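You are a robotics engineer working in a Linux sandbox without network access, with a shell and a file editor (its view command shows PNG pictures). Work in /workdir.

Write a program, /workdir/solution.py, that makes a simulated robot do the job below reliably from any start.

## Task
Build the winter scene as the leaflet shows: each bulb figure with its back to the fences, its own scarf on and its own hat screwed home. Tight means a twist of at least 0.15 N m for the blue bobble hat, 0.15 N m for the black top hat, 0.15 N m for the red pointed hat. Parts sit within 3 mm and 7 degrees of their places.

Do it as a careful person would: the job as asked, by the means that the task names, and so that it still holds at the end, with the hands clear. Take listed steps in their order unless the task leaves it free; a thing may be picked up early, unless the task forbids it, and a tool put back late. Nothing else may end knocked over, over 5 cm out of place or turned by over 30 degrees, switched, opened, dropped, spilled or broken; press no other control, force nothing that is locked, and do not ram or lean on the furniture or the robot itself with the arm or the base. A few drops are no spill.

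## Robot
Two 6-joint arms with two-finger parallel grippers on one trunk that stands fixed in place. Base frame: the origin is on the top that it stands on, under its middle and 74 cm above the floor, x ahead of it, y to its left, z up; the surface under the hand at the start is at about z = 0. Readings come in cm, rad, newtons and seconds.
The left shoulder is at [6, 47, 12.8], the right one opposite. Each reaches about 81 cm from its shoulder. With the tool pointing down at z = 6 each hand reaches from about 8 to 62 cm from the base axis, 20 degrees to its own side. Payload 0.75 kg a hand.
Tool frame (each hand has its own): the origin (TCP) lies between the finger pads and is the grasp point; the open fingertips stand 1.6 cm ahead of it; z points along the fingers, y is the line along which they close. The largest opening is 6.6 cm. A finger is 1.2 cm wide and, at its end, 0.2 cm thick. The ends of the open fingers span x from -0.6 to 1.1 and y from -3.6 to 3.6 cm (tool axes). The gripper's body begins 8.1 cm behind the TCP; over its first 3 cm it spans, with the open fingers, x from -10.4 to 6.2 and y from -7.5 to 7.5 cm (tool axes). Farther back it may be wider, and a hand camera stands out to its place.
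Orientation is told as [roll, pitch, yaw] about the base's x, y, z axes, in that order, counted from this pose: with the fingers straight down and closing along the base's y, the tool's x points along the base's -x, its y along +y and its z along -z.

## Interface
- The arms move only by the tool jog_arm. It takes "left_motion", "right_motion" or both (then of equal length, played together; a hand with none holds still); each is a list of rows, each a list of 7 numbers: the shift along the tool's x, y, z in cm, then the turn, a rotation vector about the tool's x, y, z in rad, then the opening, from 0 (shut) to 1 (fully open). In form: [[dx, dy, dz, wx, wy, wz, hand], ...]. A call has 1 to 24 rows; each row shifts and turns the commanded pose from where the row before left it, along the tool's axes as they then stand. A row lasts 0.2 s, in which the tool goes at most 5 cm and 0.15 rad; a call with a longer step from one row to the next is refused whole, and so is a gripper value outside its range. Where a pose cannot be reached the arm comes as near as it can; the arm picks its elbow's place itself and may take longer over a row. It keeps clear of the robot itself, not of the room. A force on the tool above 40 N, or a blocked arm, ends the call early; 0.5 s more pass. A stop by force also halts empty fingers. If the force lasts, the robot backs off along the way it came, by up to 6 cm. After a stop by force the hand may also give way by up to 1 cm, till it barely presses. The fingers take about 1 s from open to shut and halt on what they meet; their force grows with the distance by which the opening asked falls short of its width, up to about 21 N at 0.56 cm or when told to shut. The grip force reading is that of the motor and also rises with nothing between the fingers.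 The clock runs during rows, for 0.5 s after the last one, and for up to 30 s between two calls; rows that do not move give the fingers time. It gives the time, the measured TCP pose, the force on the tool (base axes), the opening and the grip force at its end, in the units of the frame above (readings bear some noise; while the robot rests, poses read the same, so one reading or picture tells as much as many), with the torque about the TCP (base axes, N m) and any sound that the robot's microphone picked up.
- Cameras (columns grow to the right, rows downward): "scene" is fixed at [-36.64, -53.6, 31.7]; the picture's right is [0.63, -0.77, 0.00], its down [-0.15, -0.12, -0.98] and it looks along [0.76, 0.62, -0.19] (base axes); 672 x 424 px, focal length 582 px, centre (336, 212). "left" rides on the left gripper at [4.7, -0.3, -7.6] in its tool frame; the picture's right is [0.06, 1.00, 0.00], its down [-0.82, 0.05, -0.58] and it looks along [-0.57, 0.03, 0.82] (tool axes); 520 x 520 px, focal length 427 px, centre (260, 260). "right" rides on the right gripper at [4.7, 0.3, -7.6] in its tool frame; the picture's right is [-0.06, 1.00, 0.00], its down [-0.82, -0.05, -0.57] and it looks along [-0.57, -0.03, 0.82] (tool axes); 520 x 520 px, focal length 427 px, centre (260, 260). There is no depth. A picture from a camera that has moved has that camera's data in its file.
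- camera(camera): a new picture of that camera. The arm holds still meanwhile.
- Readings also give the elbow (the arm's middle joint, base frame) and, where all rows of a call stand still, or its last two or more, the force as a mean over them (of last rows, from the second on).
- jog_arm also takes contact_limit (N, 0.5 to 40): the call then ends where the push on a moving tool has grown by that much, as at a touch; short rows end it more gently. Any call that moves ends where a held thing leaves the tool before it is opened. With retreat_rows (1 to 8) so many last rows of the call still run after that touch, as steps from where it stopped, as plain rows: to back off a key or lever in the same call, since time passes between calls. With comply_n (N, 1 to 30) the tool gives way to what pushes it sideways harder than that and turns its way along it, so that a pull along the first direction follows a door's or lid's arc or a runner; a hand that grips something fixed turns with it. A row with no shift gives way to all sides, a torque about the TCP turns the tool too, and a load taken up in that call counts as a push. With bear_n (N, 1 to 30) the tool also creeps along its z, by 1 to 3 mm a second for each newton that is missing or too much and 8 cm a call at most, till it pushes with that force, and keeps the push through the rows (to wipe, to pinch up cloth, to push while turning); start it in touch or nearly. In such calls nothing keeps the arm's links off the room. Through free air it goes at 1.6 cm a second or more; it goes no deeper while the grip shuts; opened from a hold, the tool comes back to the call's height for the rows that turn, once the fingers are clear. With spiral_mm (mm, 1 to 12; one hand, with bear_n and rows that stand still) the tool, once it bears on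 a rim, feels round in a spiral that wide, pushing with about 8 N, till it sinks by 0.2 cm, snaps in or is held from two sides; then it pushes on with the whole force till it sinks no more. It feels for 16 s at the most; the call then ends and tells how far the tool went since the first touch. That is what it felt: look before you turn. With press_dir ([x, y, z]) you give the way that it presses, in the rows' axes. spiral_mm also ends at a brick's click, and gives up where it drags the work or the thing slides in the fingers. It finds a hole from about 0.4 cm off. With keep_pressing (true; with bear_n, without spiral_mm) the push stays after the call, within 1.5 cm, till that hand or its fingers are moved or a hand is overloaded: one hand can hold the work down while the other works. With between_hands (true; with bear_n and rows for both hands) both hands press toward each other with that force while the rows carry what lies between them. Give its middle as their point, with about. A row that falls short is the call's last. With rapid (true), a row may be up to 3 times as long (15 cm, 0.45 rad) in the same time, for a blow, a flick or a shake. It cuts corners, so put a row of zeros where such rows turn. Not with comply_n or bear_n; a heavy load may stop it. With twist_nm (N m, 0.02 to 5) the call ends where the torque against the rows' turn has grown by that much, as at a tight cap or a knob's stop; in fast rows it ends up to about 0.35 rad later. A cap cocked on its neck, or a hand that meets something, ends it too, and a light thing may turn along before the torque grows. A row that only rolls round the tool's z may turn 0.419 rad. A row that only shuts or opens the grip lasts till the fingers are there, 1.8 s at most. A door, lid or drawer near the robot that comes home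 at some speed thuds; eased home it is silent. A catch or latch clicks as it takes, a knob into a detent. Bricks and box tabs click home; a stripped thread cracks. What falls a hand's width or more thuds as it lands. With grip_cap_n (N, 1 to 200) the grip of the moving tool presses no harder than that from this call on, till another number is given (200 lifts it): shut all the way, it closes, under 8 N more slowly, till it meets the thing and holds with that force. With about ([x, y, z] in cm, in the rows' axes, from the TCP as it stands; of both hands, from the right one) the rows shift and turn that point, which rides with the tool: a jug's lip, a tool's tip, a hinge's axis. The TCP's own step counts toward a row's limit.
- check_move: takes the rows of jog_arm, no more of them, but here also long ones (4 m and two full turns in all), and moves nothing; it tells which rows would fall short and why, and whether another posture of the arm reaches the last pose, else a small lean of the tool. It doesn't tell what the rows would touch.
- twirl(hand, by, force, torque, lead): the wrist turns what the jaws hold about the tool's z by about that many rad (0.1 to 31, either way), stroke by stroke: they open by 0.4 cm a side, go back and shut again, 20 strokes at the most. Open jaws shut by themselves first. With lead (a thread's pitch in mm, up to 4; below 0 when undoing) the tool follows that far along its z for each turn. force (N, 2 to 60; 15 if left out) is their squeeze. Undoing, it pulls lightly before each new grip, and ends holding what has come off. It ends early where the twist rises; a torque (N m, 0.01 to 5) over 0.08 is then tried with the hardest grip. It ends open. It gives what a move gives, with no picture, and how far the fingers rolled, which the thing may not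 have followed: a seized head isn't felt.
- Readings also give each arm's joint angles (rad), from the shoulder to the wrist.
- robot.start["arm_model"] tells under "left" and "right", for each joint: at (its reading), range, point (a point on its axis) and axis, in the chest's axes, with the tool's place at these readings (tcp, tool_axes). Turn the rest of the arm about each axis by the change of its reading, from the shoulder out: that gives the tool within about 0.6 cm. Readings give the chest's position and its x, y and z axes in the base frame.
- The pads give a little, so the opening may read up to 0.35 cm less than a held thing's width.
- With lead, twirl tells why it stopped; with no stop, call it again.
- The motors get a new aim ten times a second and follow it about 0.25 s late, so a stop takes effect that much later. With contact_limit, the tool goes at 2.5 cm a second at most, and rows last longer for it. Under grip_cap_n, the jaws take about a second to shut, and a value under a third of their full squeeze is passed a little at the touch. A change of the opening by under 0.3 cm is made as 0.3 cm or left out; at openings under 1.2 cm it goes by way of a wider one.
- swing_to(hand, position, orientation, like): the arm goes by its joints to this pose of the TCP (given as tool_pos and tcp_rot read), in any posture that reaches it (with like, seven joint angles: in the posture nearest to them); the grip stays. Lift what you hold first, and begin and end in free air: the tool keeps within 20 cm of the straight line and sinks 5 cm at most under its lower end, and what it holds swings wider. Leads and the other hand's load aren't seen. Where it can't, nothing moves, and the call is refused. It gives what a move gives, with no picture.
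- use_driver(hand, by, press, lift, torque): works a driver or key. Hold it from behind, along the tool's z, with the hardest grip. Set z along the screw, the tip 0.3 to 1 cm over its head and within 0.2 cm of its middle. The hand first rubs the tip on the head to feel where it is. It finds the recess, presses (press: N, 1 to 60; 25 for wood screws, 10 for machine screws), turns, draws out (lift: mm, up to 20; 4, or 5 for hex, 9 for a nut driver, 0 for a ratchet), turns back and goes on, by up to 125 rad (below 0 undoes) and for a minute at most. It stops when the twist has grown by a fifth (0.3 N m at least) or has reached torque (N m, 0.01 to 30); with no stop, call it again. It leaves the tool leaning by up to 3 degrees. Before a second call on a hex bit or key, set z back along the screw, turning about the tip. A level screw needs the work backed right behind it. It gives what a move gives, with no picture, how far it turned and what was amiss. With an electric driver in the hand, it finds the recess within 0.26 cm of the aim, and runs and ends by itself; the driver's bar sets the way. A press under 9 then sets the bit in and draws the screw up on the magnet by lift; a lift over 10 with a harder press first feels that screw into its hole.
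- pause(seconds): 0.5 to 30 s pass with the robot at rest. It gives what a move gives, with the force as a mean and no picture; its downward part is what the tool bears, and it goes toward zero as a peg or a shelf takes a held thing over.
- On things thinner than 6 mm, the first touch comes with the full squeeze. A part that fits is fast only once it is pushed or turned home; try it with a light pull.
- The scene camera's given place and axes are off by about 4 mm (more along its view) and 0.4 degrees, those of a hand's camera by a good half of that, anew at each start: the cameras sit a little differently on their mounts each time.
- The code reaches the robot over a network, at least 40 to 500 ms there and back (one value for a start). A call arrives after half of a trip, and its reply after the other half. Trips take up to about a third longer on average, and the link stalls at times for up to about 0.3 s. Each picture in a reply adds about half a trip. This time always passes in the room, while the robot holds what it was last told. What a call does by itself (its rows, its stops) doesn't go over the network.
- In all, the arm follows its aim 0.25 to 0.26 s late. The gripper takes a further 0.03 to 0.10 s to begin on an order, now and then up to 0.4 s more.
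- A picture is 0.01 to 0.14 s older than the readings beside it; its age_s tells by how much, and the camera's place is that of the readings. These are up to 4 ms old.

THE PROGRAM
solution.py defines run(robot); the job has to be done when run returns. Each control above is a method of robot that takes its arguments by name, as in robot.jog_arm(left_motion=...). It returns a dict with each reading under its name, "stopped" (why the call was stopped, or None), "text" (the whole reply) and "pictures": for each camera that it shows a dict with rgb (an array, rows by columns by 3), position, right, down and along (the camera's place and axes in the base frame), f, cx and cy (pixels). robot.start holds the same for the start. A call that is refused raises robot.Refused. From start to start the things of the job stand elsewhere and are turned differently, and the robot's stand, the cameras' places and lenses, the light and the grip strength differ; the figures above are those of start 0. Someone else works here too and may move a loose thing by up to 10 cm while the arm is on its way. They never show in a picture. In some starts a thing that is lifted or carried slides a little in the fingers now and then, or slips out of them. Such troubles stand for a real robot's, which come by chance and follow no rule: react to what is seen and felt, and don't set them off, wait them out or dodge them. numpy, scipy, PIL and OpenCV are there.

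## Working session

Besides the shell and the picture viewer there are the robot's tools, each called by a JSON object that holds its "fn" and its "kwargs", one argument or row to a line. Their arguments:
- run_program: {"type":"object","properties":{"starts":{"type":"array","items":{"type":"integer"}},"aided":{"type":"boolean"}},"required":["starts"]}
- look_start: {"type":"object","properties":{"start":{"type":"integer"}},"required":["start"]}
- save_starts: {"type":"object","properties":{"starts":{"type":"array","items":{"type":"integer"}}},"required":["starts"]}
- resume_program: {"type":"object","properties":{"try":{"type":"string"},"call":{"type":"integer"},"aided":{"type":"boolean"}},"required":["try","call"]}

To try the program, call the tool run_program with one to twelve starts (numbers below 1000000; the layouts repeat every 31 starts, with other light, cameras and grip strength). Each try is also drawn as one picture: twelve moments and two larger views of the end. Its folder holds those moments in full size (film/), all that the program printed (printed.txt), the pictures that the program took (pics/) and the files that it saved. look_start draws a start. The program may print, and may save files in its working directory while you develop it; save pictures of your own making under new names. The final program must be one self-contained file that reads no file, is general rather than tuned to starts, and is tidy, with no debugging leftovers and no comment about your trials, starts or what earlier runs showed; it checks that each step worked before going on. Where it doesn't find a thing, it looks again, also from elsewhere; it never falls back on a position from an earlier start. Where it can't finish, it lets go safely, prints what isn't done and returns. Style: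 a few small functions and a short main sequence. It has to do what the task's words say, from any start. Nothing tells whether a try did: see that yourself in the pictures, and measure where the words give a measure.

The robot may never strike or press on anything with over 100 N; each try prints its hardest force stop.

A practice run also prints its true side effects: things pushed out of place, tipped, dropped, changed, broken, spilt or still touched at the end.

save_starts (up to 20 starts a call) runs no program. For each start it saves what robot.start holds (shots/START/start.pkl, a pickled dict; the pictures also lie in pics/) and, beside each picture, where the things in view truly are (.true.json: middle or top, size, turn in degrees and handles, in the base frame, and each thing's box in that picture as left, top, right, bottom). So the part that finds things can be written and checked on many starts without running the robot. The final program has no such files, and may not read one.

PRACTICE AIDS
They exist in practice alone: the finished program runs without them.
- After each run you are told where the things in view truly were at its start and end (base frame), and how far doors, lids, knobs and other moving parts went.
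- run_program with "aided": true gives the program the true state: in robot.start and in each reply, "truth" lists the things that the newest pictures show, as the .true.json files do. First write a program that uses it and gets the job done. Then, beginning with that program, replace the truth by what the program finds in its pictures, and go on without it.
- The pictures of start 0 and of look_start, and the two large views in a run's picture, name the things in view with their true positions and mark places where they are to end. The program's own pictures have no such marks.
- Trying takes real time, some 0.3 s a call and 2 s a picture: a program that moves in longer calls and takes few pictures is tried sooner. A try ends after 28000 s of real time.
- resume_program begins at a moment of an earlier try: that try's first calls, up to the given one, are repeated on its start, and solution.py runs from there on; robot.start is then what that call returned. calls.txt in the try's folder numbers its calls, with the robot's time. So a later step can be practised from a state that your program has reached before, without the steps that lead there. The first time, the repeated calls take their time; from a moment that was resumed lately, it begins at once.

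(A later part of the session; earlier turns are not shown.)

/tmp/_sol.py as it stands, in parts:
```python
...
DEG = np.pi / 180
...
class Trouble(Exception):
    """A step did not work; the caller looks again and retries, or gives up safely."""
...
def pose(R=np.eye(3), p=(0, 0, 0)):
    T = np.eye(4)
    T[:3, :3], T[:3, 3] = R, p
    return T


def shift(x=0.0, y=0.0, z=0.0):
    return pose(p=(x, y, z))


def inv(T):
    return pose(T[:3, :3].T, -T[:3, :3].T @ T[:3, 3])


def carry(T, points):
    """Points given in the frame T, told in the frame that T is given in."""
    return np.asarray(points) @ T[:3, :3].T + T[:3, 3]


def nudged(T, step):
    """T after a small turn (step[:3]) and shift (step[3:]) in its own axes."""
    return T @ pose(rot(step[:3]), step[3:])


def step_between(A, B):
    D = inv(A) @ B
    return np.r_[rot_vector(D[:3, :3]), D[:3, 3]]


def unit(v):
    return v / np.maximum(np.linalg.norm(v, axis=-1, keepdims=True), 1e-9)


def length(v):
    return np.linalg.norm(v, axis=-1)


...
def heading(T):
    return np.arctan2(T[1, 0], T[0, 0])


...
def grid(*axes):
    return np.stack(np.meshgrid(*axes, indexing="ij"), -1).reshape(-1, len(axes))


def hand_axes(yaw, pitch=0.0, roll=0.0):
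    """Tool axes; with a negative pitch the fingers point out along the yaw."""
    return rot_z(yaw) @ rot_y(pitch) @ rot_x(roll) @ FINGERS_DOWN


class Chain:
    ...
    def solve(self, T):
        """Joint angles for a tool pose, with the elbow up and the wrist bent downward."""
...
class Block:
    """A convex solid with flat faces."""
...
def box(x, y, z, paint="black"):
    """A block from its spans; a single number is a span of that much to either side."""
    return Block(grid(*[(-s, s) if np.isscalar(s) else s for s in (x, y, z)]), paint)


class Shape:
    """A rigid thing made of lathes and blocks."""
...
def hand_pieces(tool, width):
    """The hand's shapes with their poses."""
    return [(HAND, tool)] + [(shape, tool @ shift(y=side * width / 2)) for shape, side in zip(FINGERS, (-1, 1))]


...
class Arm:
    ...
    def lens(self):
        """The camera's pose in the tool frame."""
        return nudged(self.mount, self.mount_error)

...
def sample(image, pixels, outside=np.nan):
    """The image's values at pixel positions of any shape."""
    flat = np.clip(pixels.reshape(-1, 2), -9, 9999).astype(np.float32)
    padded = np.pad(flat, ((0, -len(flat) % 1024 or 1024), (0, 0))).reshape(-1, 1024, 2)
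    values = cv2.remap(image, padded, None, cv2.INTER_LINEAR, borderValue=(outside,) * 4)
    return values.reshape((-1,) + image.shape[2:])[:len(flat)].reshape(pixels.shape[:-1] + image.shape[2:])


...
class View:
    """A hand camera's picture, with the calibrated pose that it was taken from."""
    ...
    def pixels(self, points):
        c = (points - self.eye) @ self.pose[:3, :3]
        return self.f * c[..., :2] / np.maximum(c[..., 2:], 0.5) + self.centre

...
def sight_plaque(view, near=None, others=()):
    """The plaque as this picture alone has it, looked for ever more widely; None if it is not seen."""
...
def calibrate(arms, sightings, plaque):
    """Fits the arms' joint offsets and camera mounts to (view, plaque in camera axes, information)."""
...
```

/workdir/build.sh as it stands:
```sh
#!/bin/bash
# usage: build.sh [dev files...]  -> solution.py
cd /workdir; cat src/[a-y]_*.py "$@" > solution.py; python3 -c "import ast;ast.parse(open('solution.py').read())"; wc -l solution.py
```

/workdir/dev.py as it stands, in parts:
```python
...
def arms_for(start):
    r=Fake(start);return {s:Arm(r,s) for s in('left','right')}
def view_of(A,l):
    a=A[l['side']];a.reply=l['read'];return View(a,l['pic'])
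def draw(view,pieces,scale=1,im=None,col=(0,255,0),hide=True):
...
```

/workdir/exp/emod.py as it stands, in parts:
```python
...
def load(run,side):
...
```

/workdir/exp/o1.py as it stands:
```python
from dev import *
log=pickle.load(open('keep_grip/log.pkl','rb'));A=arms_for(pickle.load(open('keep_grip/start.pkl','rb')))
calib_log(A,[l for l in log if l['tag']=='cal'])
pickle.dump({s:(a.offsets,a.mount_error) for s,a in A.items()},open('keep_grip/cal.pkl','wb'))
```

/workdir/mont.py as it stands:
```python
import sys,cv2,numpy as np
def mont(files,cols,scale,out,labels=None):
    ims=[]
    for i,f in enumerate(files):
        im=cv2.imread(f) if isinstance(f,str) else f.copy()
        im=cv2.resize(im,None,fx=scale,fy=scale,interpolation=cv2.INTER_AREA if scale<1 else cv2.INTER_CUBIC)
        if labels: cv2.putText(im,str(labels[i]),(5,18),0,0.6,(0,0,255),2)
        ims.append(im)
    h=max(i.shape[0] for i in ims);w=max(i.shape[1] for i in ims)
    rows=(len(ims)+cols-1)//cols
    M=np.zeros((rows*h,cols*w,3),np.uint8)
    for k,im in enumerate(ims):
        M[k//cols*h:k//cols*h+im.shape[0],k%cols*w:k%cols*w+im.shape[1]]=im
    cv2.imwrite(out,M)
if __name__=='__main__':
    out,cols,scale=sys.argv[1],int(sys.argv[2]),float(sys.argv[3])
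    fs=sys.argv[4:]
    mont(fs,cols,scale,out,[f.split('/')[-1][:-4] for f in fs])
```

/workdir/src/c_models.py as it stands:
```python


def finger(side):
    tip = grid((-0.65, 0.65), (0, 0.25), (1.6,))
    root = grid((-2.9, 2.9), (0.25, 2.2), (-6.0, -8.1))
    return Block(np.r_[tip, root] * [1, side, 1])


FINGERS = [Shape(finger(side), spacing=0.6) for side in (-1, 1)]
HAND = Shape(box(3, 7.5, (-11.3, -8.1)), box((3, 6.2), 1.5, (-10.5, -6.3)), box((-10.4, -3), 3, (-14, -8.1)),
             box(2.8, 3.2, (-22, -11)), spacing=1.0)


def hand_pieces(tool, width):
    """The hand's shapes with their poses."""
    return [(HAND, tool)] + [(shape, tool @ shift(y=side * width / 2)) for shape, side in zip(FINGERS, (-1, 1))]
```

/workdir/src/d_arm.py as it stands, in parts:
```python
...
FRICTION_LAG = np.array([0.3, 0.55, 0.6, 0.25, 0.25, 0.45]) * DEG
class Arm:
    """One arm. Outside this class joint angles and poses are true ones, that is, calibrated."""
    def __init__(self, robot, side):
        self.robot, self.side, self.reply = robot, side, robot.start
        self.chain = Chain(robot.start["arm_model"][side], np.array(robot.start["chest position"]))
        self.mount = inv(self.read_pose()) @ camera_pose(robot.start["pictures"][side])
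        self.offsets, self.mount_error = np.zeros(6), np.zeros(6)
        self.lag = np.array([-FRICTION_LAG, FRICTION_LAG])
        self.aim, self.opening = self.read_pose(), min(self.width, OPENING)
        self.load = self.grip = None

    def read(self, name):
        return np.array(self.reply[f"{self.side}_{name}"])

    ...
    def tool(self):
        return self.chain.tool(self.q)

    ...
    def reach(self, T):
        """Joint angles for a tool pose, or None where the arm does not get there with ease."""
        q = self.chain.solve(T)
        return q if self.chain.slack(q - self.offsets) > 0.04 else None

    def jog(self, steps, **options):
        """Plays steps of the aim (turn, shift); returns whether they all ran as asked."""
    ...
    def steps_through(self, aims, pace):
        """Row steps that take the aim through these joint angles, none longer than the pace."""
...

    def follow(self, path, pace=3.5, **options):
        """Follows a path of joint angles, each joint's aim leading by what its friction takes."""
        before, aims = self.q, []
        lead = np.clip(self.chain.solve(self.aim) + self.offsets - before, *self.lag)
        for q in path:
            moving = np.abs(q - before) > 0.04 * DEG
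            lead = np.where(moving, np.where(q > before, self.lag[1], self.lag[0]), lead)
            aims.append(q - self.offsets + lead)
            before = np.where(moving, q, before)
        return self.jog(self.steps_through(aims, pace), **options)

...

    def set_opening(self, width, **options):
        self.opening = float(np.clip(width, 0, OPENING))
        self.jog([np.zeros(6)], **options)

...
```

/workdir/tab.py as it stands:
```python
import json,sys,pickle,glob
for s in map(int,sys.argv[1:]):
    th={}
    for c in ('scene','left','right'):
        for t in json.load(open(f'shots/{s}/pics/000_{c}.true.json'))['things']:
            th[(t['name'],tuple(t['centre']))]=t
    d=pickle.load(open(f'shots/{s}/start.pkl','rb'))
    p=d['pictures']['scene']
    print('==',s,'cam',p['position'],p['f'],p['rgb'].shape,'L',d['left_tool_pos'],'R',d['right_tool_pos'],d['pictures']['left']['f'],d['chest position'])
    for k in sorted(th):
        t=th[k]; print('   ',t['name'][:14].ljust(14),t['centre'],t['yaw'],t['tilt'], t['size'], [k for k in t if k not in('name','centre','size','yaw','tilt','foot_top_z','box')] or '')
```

View /workdir/v/a.png

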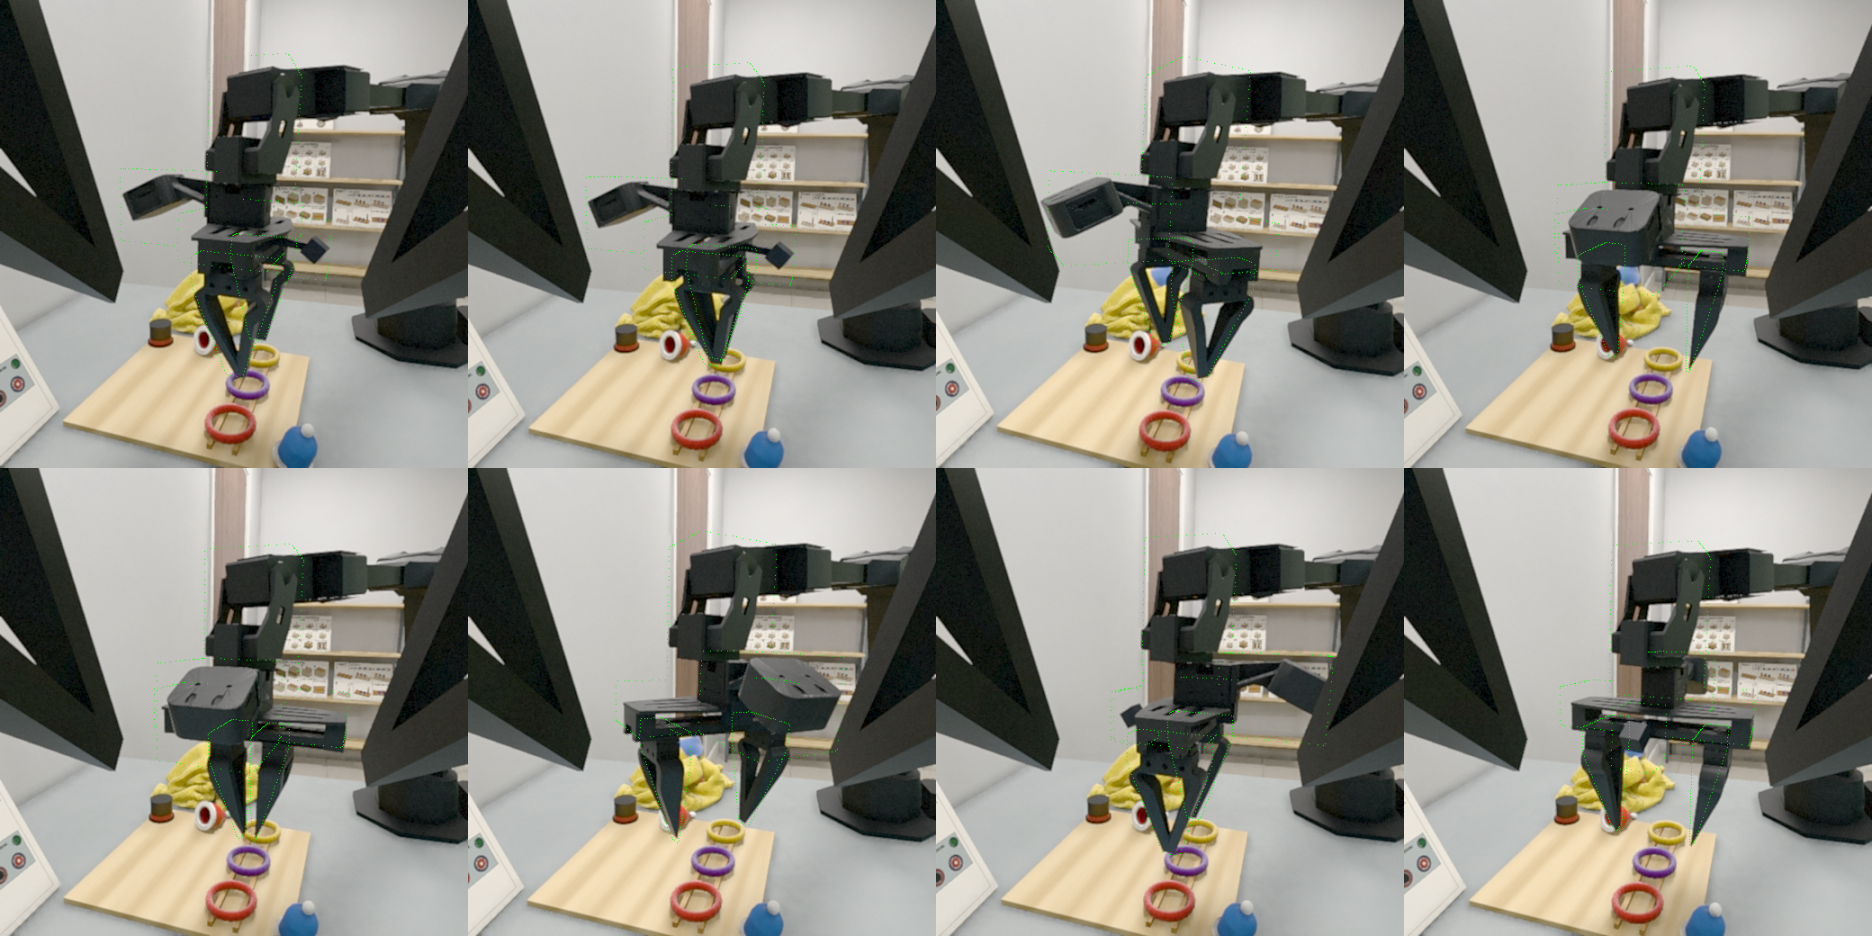

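```bash
cd /workdir && cat > exp/o2.py <<'E'
from dev import *
log=pickle.load(open('keep_grip/log.pkl','rb'));A=arms_for(pickle.load(open('keep_grip/start.pkl','rb')))
cal=pickle.load(open('keep_grip/cal.pkl','rb'))
for s in A: A[s].offsets,A[s].mount_error=cal[s]
G=[l for l in log if l['tag']=='grip']
def ortho(v,T,ax,fix,ru,rv,ppc=40):
    # rectify onto plane of T: ax=(u,v,n) indices
    us=np.arange(ru[0],ru[1],1/ppc);vs=np.arange(rv[0],rv[1],1/ppc)
    P=np.zeros((len(vs),len(us),3));P[...,ax[0]]=us[None];P[...,ax[1]]=vs[:,None];P[...,ax[2]]=fix
    im=sample(np.clip((v.rgb[:,:,::-1]/255.)**.55*255,0,255).astype(np.float32),v.pixels(carry(T,P)),0).astype(np.uint8).copy()
    for u in range(int(np.ceil(ru[0])),int(ru[1])+1):
        x=int((u-ru[0])*ppc);im[::4,min(x,im.shape[1]-1)]=(0,200,0);cv2.putText(im,str(u),(x+2,12),0,.4,(0,0,255))
    for u in range(int(np.ceil(rv[0])),int(rv[1])+1):
        x=int((u-rv[0])*ppc);im[min(x,im.shape[0]-1),::4]=(0,200,0);cv2.putText(im,str(u),(2,x-2),0,.4,(0,0,255))
    return im
ims=[]
for k,ax,fix in((0,(0,2,1),3.6),(7,(1,2,0),0),(4,(1,2,0),0)):
    l=G[k];v=view_of(A,l);R=A['right'];R.reply=l['other'];print(carry(inv(R.tool),v.eye),R.width)
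    ims.append(ortho(v,R.tool,ax,fix,(-7.5,7.5),(-13,3)))
mont(ims,3,1,'v/a.png')
ims=[]
for l in log:
    if l['tag']=='fingers':
        v=view_of(A,l);im=np.clip((v.rgb[:,:,::-1]/255.)**.55*255,0,255).astype(np.uint8).copy()
        ims.append(draw(v,hand_pieces(v.tool,v.width)[1:],1,im))
mont(ims,3,1,'v/b.png')
E
python3 exp/o2.py
```

```text
[  8.01  30.07 -14.29] 6.61
[ 30.19  -8.58 -15.3 ] 6.61
[-30.31   8.4  -15.55] 0.99
```

View /workdir/v/a.png

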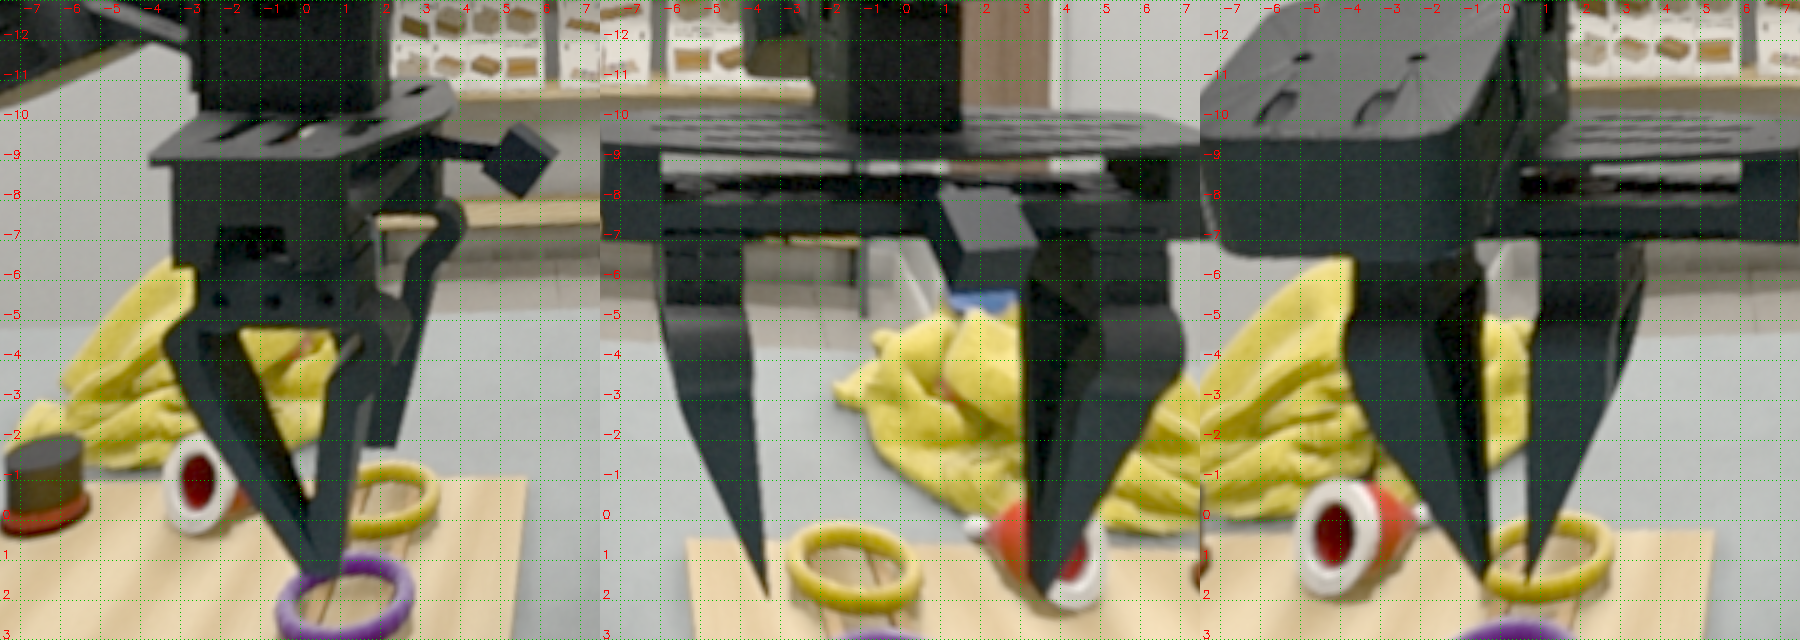

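View /workdir/v/b.png

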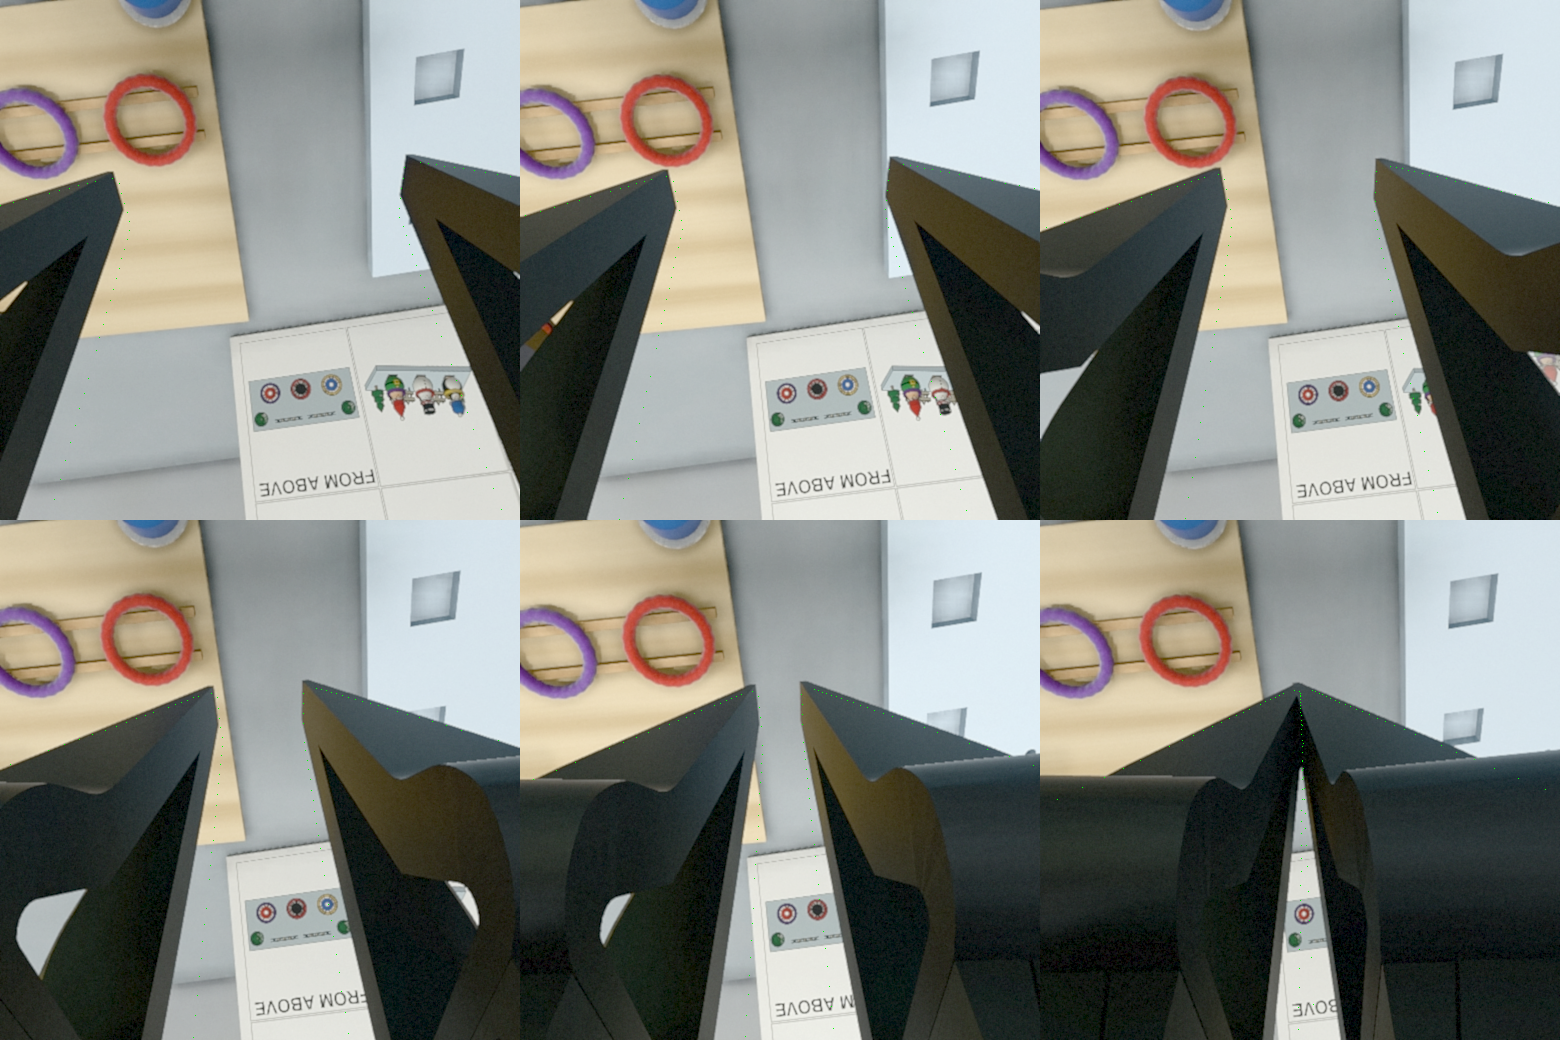

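```bash
cd /workdir && cat > exp/o3.py <<'E'
from dev import *
log=pickle.load(open('keep_grip/log.pkl','rb'));A=arms_for(pickle.load(open('keep_grip/start.pkl','rb')))
cal=pickle.load(open('keep_grip/cal.pkl','rb'))
for s in A: A[s].offsets,A[s].mount_error=cal[s]
F=[l for l in log if l['tag']=='fingers']
R=A['right'];print(R.mount,R.lens)
# tip corners (col,row) per opening, left and right finger
obs={0:[(111.5,172.5),(122.5,208),(408,155.5),(402,193)],1:[(147,170.5),(155.5,207),(371.5,157),(367,193)],2:[(179.5,169),(186,205),(338,159),(334,197)],3:[(213,167),(217,203),(304,160.5),(302,198)]}
for k,o in obs.items():
    v=view_of(A,F[k]);print(v.width)
    for u in o:
        d=R.lens[:3,:3]@np.r_[(np.array(u)-260)/v.f,1];e=R.lens[:3,3]
        print('  ',e+d*(1.6-e[2])/d[2],e+d*(1.4-e[2])/d[2])
E
python3 exp/o3.py; python3 tab.py 0 13 | cut -c1-110
```

```text
[[-0.06 -0.82 -0.57  4.78]
 [ 1.   -0.05 -0.03  0.26]
 [ 0.   -0.58  0.82 -7.5 ]
 [ 0.    0.    0.    1.  ]] [[-0.06 -0.82 -0.57  4.59]
 [ 1.   -0.05 -0.04  0.27]
 [ 0.   -0.58  0.82 -7.58]
 [ 0.    0.    0.    1.  ]]
6.61
   [ 0.8  -3.41  1.6 ] [ 0.88 -3.33  1.4 ]
   [-0.13 -3.39  1.6 ] [-0.02 -3.31  1.4 ]
   [0.81 3.33 1.6 ] [0.89 3.27 1.4 ]
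   [-0.11  3.32  1.6 ] [-0.01  3.26  1.4 ]
4.99
   [ 0.8  -2.59  1.6 ] [ 0.88 -2.52  1.4 ]
   [-0.15 -2.58  1.6 ] [-0.04 -2.52  1.4 ]
   [0.82 2.52 1.6 ] [0.91 2.47 1.4 ]
   [-0.07  2.5   1.6 ] [0.03 2.45 1.4 ]
3.51
   [ 0.79 -1.84  1.6 ] [ 0.87 -1.79  1.4 ]
   [-0.13 -1.83  1.6 ] [-0.03 -1.79  1.4 ]
   [0.82 1.77 1.6 ] [0.9  1.74 1.4 ]
   [-0.13  1.72  1.6 ] [-0.02  1.69  1.4 ]
2.0
   [ 0.79 -1.06  1.6 ] [ 0.88 -1.03  1.4 ]
   [-0.12 -1.08  1.6 ] [-0.02 -1.05  1.4 ]
   [0.83 1.01 1.6 ] [0.91 0.99 1.4 ]
   [-0.11  0.96  1.6 ] [-0.01  0.95  1.4 ]
== 0 cam [-36.64 -53.6   31.7 ] 582.5 (424, 672, 3) L [36.52, 26.08, 25.59] R [34.73, -5.29, 23.62] 426.9 [-0.
    black top hat  [23.2, -10.2, 2.2] 83.0 14 [4.3, 4.1, 3.4] 
    blue bobble ha [48.2, -17.1, 3.1] -9.0 0 [4.3, 4.1, 4.6] 
    craft stick fe [28.4, 42.9, 4.0] -89.0 0 [7.8, 0.8, 6.4] 
    craft stick fe [28.5, 30.9, 4.0] -89.0 0 [7.8, 0.8, 6.4] 
    elf bulb       [44.3, 44.6, 6.6] -89.0 0 [6.0, 6.0, 11.5] 
    figure board   [37.4, 37.1, 1.2] -89.0 0 [24.0, 26.0, 2.3] 
    hat board      [37.0, -22.5, 0.8] -90.0 0 [24.0, 26.0, 1.5] 
    pale blue plaq [26.8, 6.3, 0.9] -8.0 0 [30.0, 14.0, 1.8] 
    penguin bulb   [44.4, 37.1, 6.6] -89.0 0 [6.0, 6.0, 11.5] 
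    purple scarf r [31.0, -22.5, 2.0] 90.0 0 [5.8, 5.5, 1.0] 
    red pointed ha [42.3, -12.0, 2.2] 80.0 109 [4.3, 4.1, 6.2] 
    red scarf ring [31.0, -14.7, 2.0] 90.0 0 [5.8, 5.5, 1.0] 
    snowman bulb   [44.5, 29.6, 6.6] 1.0 0 [6.0, 6.0, 11.5] 
    wooden fir tre [35.2, 49.6, 4.9] 1.0 0 [4.0, 4.0, 9.8] 
    wooden fir tre [35.5, 29.0, 5.7] 91.0 0 [4.0, 4.0, 9.8] 
    yellow scarf r [31.0, -30.3, 2.0] 90.0 0 [5.8, 5.5, 1.0] 
== 13 cam [  4.46 -82.27  32.4 ] 582.5 (424, 672, 3) L [36.22, 20.87, 21.37] R [33.46, -10.86, 21.26] 426.9 [0
    black top hat  [48.0, -31.9, 2.5] 65.0 0 [4.3, 4.1, 3.4] 
    blue bobble ha [24.4, -11.9, 2.9] 71.0 20 [4.3, 4.1, 4.6] 
    craft stick fe [28.0, 31.5, 4.0] -90.0 0 [7.8, 0.8, 6.4] 
    craft stick fe [28.0, 43.5, 4.0] -90.0 0 [7.8, 0.8, 6.4] 
    elf bulb       [44.0, 45.0, 6.6] -90.0 0 [6.0, 6.0, 11.5] 
    figure board   [37.0, 37.5, 1.2] -90.0 0 [24.0, 26.0, 2.3] 
    hat board      [37.6, -22.4, 0.8] -94.0 0 [24.0, 26.0, 1.5] 
    pale blue plaq [32.7, 6.9, 0.9] 0.0 0 [30.0, 14.0, 1.8] 
    penguin bulb   [44.0, 37.5, 6.6] -90.0 0 [6.0, 6.0, 11.5] 
    purple scarf r [31.6, -21.9, 2.0] 86.0 0 [5.8, 5.5, 1.0] 
    red pointed ha [38.6, -32.4, 2.2] -29.0 109 [4.3, 4.1, 6.2] 
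    red scarf ring [32.2, -14.2, 2.0] 86.0 0 [5.8, 5.5, 1.0] 
    snowman bulb   [44.0, 30.0, 6.6] 0.0 0 [6.0, 6.0, 11.5] 
    wooden fir tre [35.0, 29.5, 5.7] 90.0 0 [4.0, 4.0, 9.8] 
    wooden fir tre [35.0, 45.5, 5.7] 90.0 0 [4.0, 4.0, 9.8] 
    yellow scarf r [31.1, -29.7, 2.0] 86.0 0 [5.8, 5.5, 1.0] 
```

```bash
cd /workdir && python3 - <<'E'
import re
s=open('src/c_models.py').read()
s=s.replace('''    tip = grid((-0.65, 0.65), (0, 0.25), (1.6,))
    root = grid((-2.9, 2.9), (0.25, 2.2), (-6.0, -8.1))
    return Block(np.r_[tip, root] * [1, side, 1])''','''    tip = grid((-0.12, 0.82), (0, 0.12), (1.6,))
    root = grid((-3.3, 2.4), (0.3, 2.6), (-4.3, -7.6))
    return Block(np.r_[tip, root] * [1, side, 1])''')
s=s.replace('''HAND = Shape(box(3, 7.5, (-11.3, -8.1)), box((3, 6.2), 1.5, (-10.5, -6.3)), box((-10.4, -3), 3, (-14, -8.1)),
             box(2.8, 3.2, (-22, -11)), spacing=1.0)''','''HAND = Shape(box(2.8, 7.5, (-10.3, -7.6)), box((2.8, 6.3), 1.4, (-10, -7.2)), box((-10.6, -2.8), 2.6, (-14, -9.3)),
             box(2.8, 3.2, (-23, -10.3)), spacing=1.0)''')
open('src/c_models.py','w').write(s)
s=open('src/d_arm.py').read()
s=s.replace("        self.lag = np.array([-FRICTION_LAG, FRICTION_LAG])\n        self.aim, self.opening","        self.sag, self.way = np.zeros(6), np.zeros(6)\n        self.aim, self.opening")
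s=s.replace("        self.lag = np.array([-FRICTION_LAG, FRICTION_LAG])\n","        self.sag, self.way = np.zeros(6), np.zeros(6)\n")
a=s.index('    def follow(');b=s.index('    def set_opening')
s=s[:a]+'''    def aim_for(self, q):
        """The aim that holds the joints at q: it leads by what friction and weight take."""
        return q - self.offsets + self.sag + self.way * FRICTION_LAG

    def follow(self, path, pace=3.5, still=0, **options):
        """Follows a path of joint angles."""
        before, aims = self.q, []
        for q in path:
            moving = np.abs(q - before) > 0.15 * DEG
            self.way = np.where(moving, np.sign(q - before), self.way)
            aims.append(self.aim_for(q))
            before = np.where(moving, q, before)
        return self.jog(self.steps_through(aims, pace) + [np.zeros(6)] * still, **options)

    def settle(self, T, onward, within=0.05, point=(0, 0, 0)):
        """Creeps up to a pose, each joint from the side that suits the way on, until a point of the tool is there."""
        goal = self.chain.solve(T)
        self.way = np.where(self.chain.solve(onward) < goal, -1, 1)
        for _ in range(5):
            aim = self.aim_for(goal)
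            back = self.way * (2 * FRICTION_LAG + 0.35 * DEG)
            if not self.jog(self.steps_through([aim - back * k for k in (1, 1, 0.45, 0.25, 0.1, 0, 0)], 3)):
                raise Trouble(f"the {self.side} arm was stopped")
            miss = step_between(self.tool @ shift(*point), T @ shift(*point))
            if length(miss[3:]) < within and length(miss[:3]) < within / 6:
                return
            self.sag += 0.85 * (goal - self.q)

'''+s[b:]
open('src/d_arm.py','w').write(s)
E
cat > exp/h.py <<'E'

import pickle,sys,os,time
class H:
    def __init__(s,robot,cal=True):
        sys.stdout=open('out.txt','w',buffering=1);np.set_printoptions(precision=2,suppress=True,linewidth=170)
        s.robot=robot;s.L,s.R=Arm(robot,'left'),Arm(robot,'right');s.log=[];s.T={}
        s.key=os.getcwd().split('_start')[-1]
        s.note(robot.start)
        pickle.dump(dict(robot.start),open('start.pkl','wb'))
        s.park(s.L);s.park(s.R)
        f=f'/workdir/cal/{s.key}.pkl'
        if os.path.exists(f):
            c=pickle.load(open(f,'rb'));s.plaque=c['plaque']
            for a in(s.L,s.R):a.offsets,a.mount_error=c[a.side]
        else:
            s.cal();c={a.side:(a.offsets,a.mount_error) for a in(s.L,s.R)};c['plaque']=s.plaque;pickle.dump(c,open(f,'wb'))
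        pickle.dump(c,open('cal.pkl','wb'))
    def note(s,r):
        for t in r.get('truth',[]):
            n=t['name']
            if 'tree' in n or 'fence' in n:
                k=[k for k in s.T if k.startswith(n)];d=[np.linalg.norm(np.array(s.T[j]['centre'])-t['centre']) for j in k]
                n=k[int(np.argmin(d))] if k and(min(d)<3 or len(k)==2) else n+str(len(k))
            s.T[n]=t
    def t(s,w,k=0):
        return [s.T[n] for n in sorted(s.T) if w in n][k]
    def c(s,w,k=0): return np.array(s.t(w,k)['centre'])
    def park(s,a,z=28): s.go(a,[26,38 if a is s.L else -38,z],hand_axes(0))
    def go(s,a,p,Rm=None,**k):
        T=p if Rm is None else pose(Rm,p)
        q=a.reach(T)
        if q is None: print('no',T[:3,3],a.chain.solve(T));return False
        ok=a.follow([q],**k)
        if not ok: print('short',T[:3,3],a.reply['stopped'],a.reply['text'][-200:])
        return ok
    def line(s,a,T,step=1.,pace=1.5,**k):
        A=a.tool;d=step_between(A,T);n=1+int(max(length(d[3:])/step,length(d[:3])/.1))
        ok=a.follow([a.chain.solve(nudged(A,d*(i+1)/n)) for i in range(n)],pace,**k)
        if not ok: print('line short',a.tool[:3,3],a.reply['stopped'])
        return ok
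    def strip(s,r): return {k:v for k,v in r.items() if k not in('truth','text','pictures')}
    def pic(s,a,tag):
        r=s.robot.camera(camera=a.side);s.note(r);o=s.R if a is s.L else s.L
        s.log.append(dict(tag=tag,side=a.side,pic=r['pictures'][a.side],truth=r.get('truth'),read=s.strip(a.reply),other=s.strip(o.reply)))
        return View(a,r['pictures'][a.side])
    def view(s,a,t,dist,Rm,tag,row=200):
        d=unit(np.array([-.57,0,.82])+np.array([-.82,0,-.57])*(row-260)/427)
        if s.go(a,np.array(t)-Rm@(d*dist+[4.7,0,-7.6]),Rm,still=2):return s.pic(a,tag)
    def cal(s):
        pl=s.c('plaque');S=[];s.plaque=None
        for a,g in((s.L,1),(s.R,-1)):
            for yaw,pitch,dx,dy,d in((0,20,0,0,30),(-60,-10,0,0,30),(-90,20,-3,0,30),(-130,10,0,0,30),(-30,30,3,0,28),(-70,-35,0,0,34),(60,25,0,3,30),(-90,-20,0,0,30),(140,10,0,3,30),(-40,0,0,0,36),(-100,-35,0,0,34)):
                v=s.view(a,pl+[dx,dy*g,0],d,hand_axes(g*yaw*DEG,pitch*DEG),'cal')
                f=v and sight_plaque(v,s.plaque)
                if f:
                    S.append((v,inv(v.pose)@f.pose,f.information))
                    s.plaque,each=calibrate([s.L,s.R],S,f.pose if s.plaque is None else s.plaque)
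            s.park(a)
        print('cal',len(S),s.plaque[:2,3],heading(s.plaque)/DEG,pl,s.t('plaque')['yaw'],each)
        for a in(s.L,s.R):print(a.offsets/DEG,a.mount_error[:3]/DEG,a.mount_error[3:])
    def pick(s,a,T,w=6.6,up=6,lift=8,cap=200):
        a.set_opening(w);pre=T@shift(z=-up)
        s.go(a,shift(z=max(0,24-pre[2,3]))@pre);s.line(a,T@shift(z=-2.5),pace=3,step=3)
        a.settle(T@shift(z=-2.5),T);s.line(a,T,.7)
        print('at',step_between(T,a.tool)[3:],step_between(T,a.tool)[:3]/DEG)
        a.set_opening(0,grip_cap_n=cap);print('grip',a.width,a.read('grip_force'),a.read('force'))
        s.line(a,shift(z=lift)@T,.7);print('lifted',a.width,a.read('force'))
    def done(s): pickle.dump(s.log,open('log.pkl','wb'))
E
mkdir -p cal; cat > exp/t1.py <<'E'
def run(robot):
    h=H(robot);L,R=h.L,h.R
    def show(a,b,name,off,dist=17):
        g=1 if a is L else -1
        P=np.array([33,12.*g,20+off])
        h.go(a,shift(z=max(0,24-a.tool[2,3]))@a.tool)
        for k,yaw in enumerate((0,-45,-90,-135,90)):
            if not h.go(a,P,hand_axes(g*yaw*DEG)):continue
            if k==0:h.pic(a,name+' own')
            h.view(b,P-[0,0,off],dist,hand_axes(g*80*DEG,-57*DEG),name,row=170) if k==0 else (a.jog([np.zeros(6)]*2),h.pic(b,name))
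            print(name,yaw,a.tool[:3,3],[(t['centre'],t['yaw'],t['tilt']) for t in h.log[-1]['truth'] if name in t['name'] and t['centre'][2]>12])
        h.go(a,P+[0,0,9],hand_axes(0))
        h.view(b,P-[0,0,off-7],dist,hand_axes(g*80*DEG,-85*DEG),name+' under',row=170)
        h.park(b)
    def back(a,T):
        h.go(a,shift(z=12)@T);h.line(a,shift(z=2.5)@T,3,3);a.settle(shift(z=2.5)@T,T)
        h.line(a,shift(z=.1)@T,.4,contact_limit=12);print('back',step_between(T,a.tool)[3:],a.read('force'))
        a.set_opening(a.width+1.5);h.line(a,shift(z=10)@T,1);h.go(a,shift(z=max(0,24-a.tool[2,3]))@a.tool)
    h.view(L,[37,37,0],35,hand_axes(0,10*DEG),'board')
    for name,k,dz,yaw,off in(('penguin',0,4.6,0,6),('snowman',0,4.6,0,6),('elf',0,4.6,0,6),('tree',0,2.5,0,4),('fence',0,2.4,90,3)):
        T=pose(hand_axes(yaw*DEG),h.c(name,k)+[0,0,dz])@shift(x=-.25)
        h.pick(L,T,4.5);show(L,R,name,off,20 if off>5 else 17);back(L,T)
    h.park(L)
    h.view(R,[37,-22,0],35,hand_axes(0,10*DEG),'board')
    for name,dz,off in(('top hat',.9,2),('red scarf',1.1,2)):
        T=pose(hand_axes(0),h.c(name)+[0,0,dz])@shift(x=-.3)
        h.pick(R,T);show(R,L,name,off,15);back(R,T)
    h.done()
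E
./build.sh exp/h.py exp/t1.py
```

```text
726 solution.py
```

{"fn": "run_program", "kwargs": {
  "starts": [13],
  "aided": true
}}

```text
start 13: the program ran to its end; ended at 633 s after 339 calls; force stops 0; side effects: none; picture: runs/011_start13/film.png
truly, at the start (base frame, cm): pale blue plaque middle [32.7, 6.9, 0.9], turned 0.0 degrees; penguin bulb middle [44.0, 37.5, 6.6], turned -90.0 degrees; yellow scarf ring middle [31.1, -29.7, 2.0], turned 86.0 degrees; snowman bulb middle [44.0, 30.0, 6.6], turned 0.0 degrees; red scarf ring middle [32.2, -14.2, 2.0], turned 86.0 degrees; elf bulb middle [44.0, 45.0, 6.6], turned -90.0 degrees; purple scarf ring middle [31.6, -21.9, 2.0], turned 86.0 degrees; wooden fir tree middle [35.0, 45.5, 5.7], turned 90.0 degrees; craft stick fence middle [28.0, 43.5, 4.0], turned -90.0 degrees; wooden fir tree middle [35.0, 29.5, 5.7], turned 90.0 degrees; craft stick fence middle [28.0, 31.5, 4.0], turned -90.0 degrees; blue bobble hat middle [24.4, -11.9, 2.9], turned 71.0 degrees; black top hat middle [48.0, -31.9, 2.5], turned 65.0 degrees; red pointed hat middle [38.6, -32.4, 2.2], turned -29.0 degrees; hat board middle [37.6, -22.4, 0.8], turned -94.0 degrees; figure board middle [37.0, 37.5, 1.2], turned -90.0 degrees
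truly, at the end (base frame, cm): pale blue plaque middle [32.7, 6.9, 0.9], turned 0.0 degrees; penguin bulb middle [44.1, 37.4, 6.6], turned -89.0 degrees; yellow scarf ring middle [31.1, -29.7, 2.0], turned 86.0 degrees; snowman bulb middle [38.2, 33.1, 3.8], turned 51.0 degrees; red scarf ring middle [32.0, -14.6, 2.0], turned 82.0 degrees; elf bulb middle [44.0, 45.0, 6.6], turned -90.0 degrees; purple scarf ring middle [31.6, -21.9, 2.0], turned 86.0 degrees; wooden fir tree middle [35.0, 45.4, 5.7], turned 97.0 degrees; craft stick fence middle [28.0, 43.5, 4.0], turned -90.0 degrees; wooden fir tree middle [34.7, 29.6, 5.7], turned 91.0 degrees; craft stick fence middle [28.0, 31.5, 4.0], turned -90.0 degrees; blue bobble hat middle [24.3, -11.9, 2.9], turned 71.0 degrees; black top hat middle [47.9, -32.4, 2.5], turned 67.0 degrees; red pointed hat middle [38.6, -32.4, 2.2], turned -29.0 degrees; hat board middle [37.6, -22.4, 0.8], turned -94.0 degrees; figure board middle [37.0, 37.5, 1.2], turned -90.0 degrees
```

```bash
cd /workdir && cat runs/011_start13/out.txt; cat > exp/o4.py <<'E'
from dev import *
d=sys.argv[1]
log=[l for l in pickle.load(open(d+'/log.pkl','rb')) if l['tag']!='cal']
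mont([l['pic']['rgb'][::-1,::-1,::-1] for l in log],9,.42,'v/a.png',[f"{i} {l['tag']}" for i,l in enumerate(log)])
E
python3 exp/o4.py runs/011_start13
```

```text
no [37.29  5.98 19.92] [0.86 0.99 0.2  0.25 2.44 0.49]
no [30.96  6.9  21.94] [1.04 0.96 0.2  0.36 2.14 1.21]
no [29.7   5.16 21.94] [ 1.19  0.96  0.2  -0.17  2.3  -0.48]
no [36.15  2.79 21.32] [ 1.08  0.93  0.2  -0.18  2.07 -1.27]
no [37.29  7.82 19.92] [0.98 1.05 0.2  0.32 2.35 0.63]
no [36.81  7.35 21.32] [ 1.08  0.93  0.2  -0.07  1.85 -2.79]
cal 16 [32.95  7.31] 0.17855595170026708 [32.7  6.9  0.9] 0.0 [0.35 1.15 0.98 1.71 0.72 1.32 0.48 1.15 1.1  1.32 0.9  0.74 1.09 0.71 0.84 0.87]
[-0.03 -0.01  0.18 -1.5   0.07  0.33] [0.17 0.12 0.07] [ 0.14 -0.02 -0.41]
[ 0.23  0.17 -0.22  1.15 -2.05  5.86] [-0.01 -0.2  -0.12] [0.03 0.15 0.09]
at [ 0.01 -0.11 -0.06] [-0.06  0.01  0.26]
grip 2.61 33.0 [1.1 0.4 3. ]
lifted 2.61 [-0.3 -0.5 -4.9]
penguin 0 [32.94 12.01 26.28] [([32.6, 11.9, 21.8], -89.0, 5)]
penguin -45 [32.96 11.99 25.83] [([32.8, 12.0, 21.2], -134.0, 4)]
penguin -90 [32.91 12.12 25.79] [([33.0, 12.1, 21.2], -179.0, 4)]
penguin -135 [33.04 12.04 26.37] [([33.3, 11.8, 21.8], 136.0, 4)]
penguin 90 [32.97 12.08 25.88] [([32.7, 11.5, 21.3], 1.0, 3)]
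no [33. 12. 35.] [ 0.91  0.61  0.2  -0.    2.33  0.91]
back [ 0.02 -0.03 -0.2 ] [1.3 1.3 3.4]
at [ 0.19  0.02 -0.08] [ 0.02 -0.07  0.16]
grip 2.61 32.8 [-0.3  0.2  2.6]
lifted 2.61 [ 0.3 -0.8 -4.2]
snowman 0 [32.72 11.71 26.21] [([32.6, 11.5, 21.8], 0.0, 3)]
snowman -45 [32.76 11.9  25.79] [([32.7, 11.7, 21.2], -45.0, 3)]
snowman -90 [32.96 11.94 26.09] [([33.0, 11.6, 21.6], -90.0, 4)]
snowman -135 [32.97 12.   25.92] [([32.9, 11.6, 21.4], -135.0, 3)]
snowman 90 [32.8  12.22 25.94] [([32.5, 11.9, 21.4], 90.0, 3)]
no [33. 12. 35.] [ 0.91  0.61  0.2  -0.    2.33  0.91]
line short [44.3  29.9  11.96] stopped in row 7 (left hand): the force on the tool changed by as much as was asked; the commanded pose now lies on the row's line, as far along as the tool got
back [-0.05 -0.1  -0.76] [ 0.  -0.6  3.6]
at [-0.05  0.05 -0.08] [-0.1  -0.12 -0.12]
grip 2.61 32.7 [-0.8  0.1  2.3]
lifted 2.61 [ 0.8 -0.1 -4.2]
elf 0 [32.76 11.92 26.14] [([32.3, 11.7, 21.7], -90.0, 3)]
elf -45 [32.98 11.81 25.54] [([32.7, 11.9, 21.0], -135.0, 3)]
elf -90 [32.93 11.98 25.88] [([32.9, 12.0, 21.4], -180.0, 3)]
elf -135 [33.03 11.91 25.93] [([33.2, 11.7, 21.4], 135.0, 3)]
elf 90 [33.04 11.97 25.82] [([32.8, 11.3, 21.3], 1.0, 2)]
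no [33. 12. 35.] [ 0.91  0.61  0.2  -0.    2.33  0.91]
back [-0.06 -0.17 -0.71] [ 2.   0.7 13.7]
at [ 0.08 -0.17 -0.1 ] [0.   0.06 0.16]
grip 2.96 32.6 [-0.2  1.   3.8]
lifted 2.81 [ 0.4 -1.9 -4.4]
tree 0 [32.57 12.12 23.87] [([32.2, 11.8, 21.3], 91.0, 8)]
tree -45 [32.95 11.97 24.03] [([32.6, 11.9, 21.4], 46.0, 8)]
tree -90 [33.25 12.25 23.7 ] [([33.1, 12.2, 21.1], 1.0, 8)]
tree -135 [33.11 12.21 23.72] [([33.2, 12.1, 21.1], -44.0, 7)]
tree 90 [33.2  12.04 24.12] [([33.0, 11.5, 21.5], -179.0, 7)]
line short [35.42 45.48  9.85] stopped in row 6 (left hand): the force on the tool changed by as much as was asked; the commanded pose now lies on the row's line, as far along as the tool got
back [-0.17 -0.02 -1.65] [1.1 0.  1.4]
at [0.03 0.01 0.  ] [-0.17  0.11  0.02]
grip 0.7 32.7 [ 1.8 -0.5  2.9]
lifted 0.7 [ 0.2 -1.1 -3.8]
fence 0 [32.95 11.82 22.61] [([33.0, 11.4, 20.4], 179.0, 1)]
fence -45 [33.06 11.95 22.38] [([33.0, 11.5, 20.1], 134.0, 1)]
fence -90 [33.2  11.85 22.95] [([33.0, 11.4, 20.7], 89.0, 0)]
fence -135 [33.12 11.97 22.56] [([32.8, 11.6, 20.3], 44.0, 0)]
fence 90 [33.07 12.05 22.49] [([32.9, 11.9, 20.2], -91.0, 1)]
back [ 0.03  0.05 -0.07] [0.9 1.  3.4]
at [ 0.03  0.19 -0.1 ] [-0.19 -0.19 -0.06]
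grip 3.33 32.6 [-3.1 -1.3  3. ]
lifted 3.33 [-0.1  0.4 -3.2]
top hat 0 [ 33.1  -12.19  22.17] [([33.0, -12.7, 21.3], 65.0, 0)]
top hat -45 [ 33.08 -12.16  22.06] [([32.9, -12.4, 21.2], 111.0, 1)]
top hat -90 [ 33.28 -12.29  22.18] [([32.8, -12.4, 21.3], 155.0, 1)]
top hat -135 [ 33.24 -11.95  22.19] [([32.5, -12.1, 21.3], -159.0, 1)]
top hat 90 [ 32.91 -12.18  21.85] [([32.4, -13.0, 21.0], -24.0, 0)]
back [ 0.08  0.09 -0.12] [ 0.4 -0.1  2.5]
at [-0.11 -0.01 -0.07] [-0.03 -0.11 -0.12]
grip 5.6 33.1 [ 2.  -0.5  4.8]
lifted 5.6 [-0.2 -0.1 -4.8]
red scarf 0 [ 33.07 -12.13  22.22] [([32.6, -12.5, 21.1], 82.0, 1)]
red scarf -45 [ 33.27 -11.94  22.2 ] [([32.7, -12.4, 21.0], 128.0, 0)]
red scarf -90 [ 32.93 -12.21  21.74] [([32.4, -12.7, 20.6], 173.0, 1)]
red scarf -135 [ 33.11 -11.97  22.03] [([32.6, -12.4, 20.9], -142.0, 0)]
red scarf 90 [ 33.12 -11.77  22.13] [([32.6, -12.2, 21.0], -8.0, 1)]
back [-0.05  0.07 -0.16] [1.1 0.6 2.3]
```

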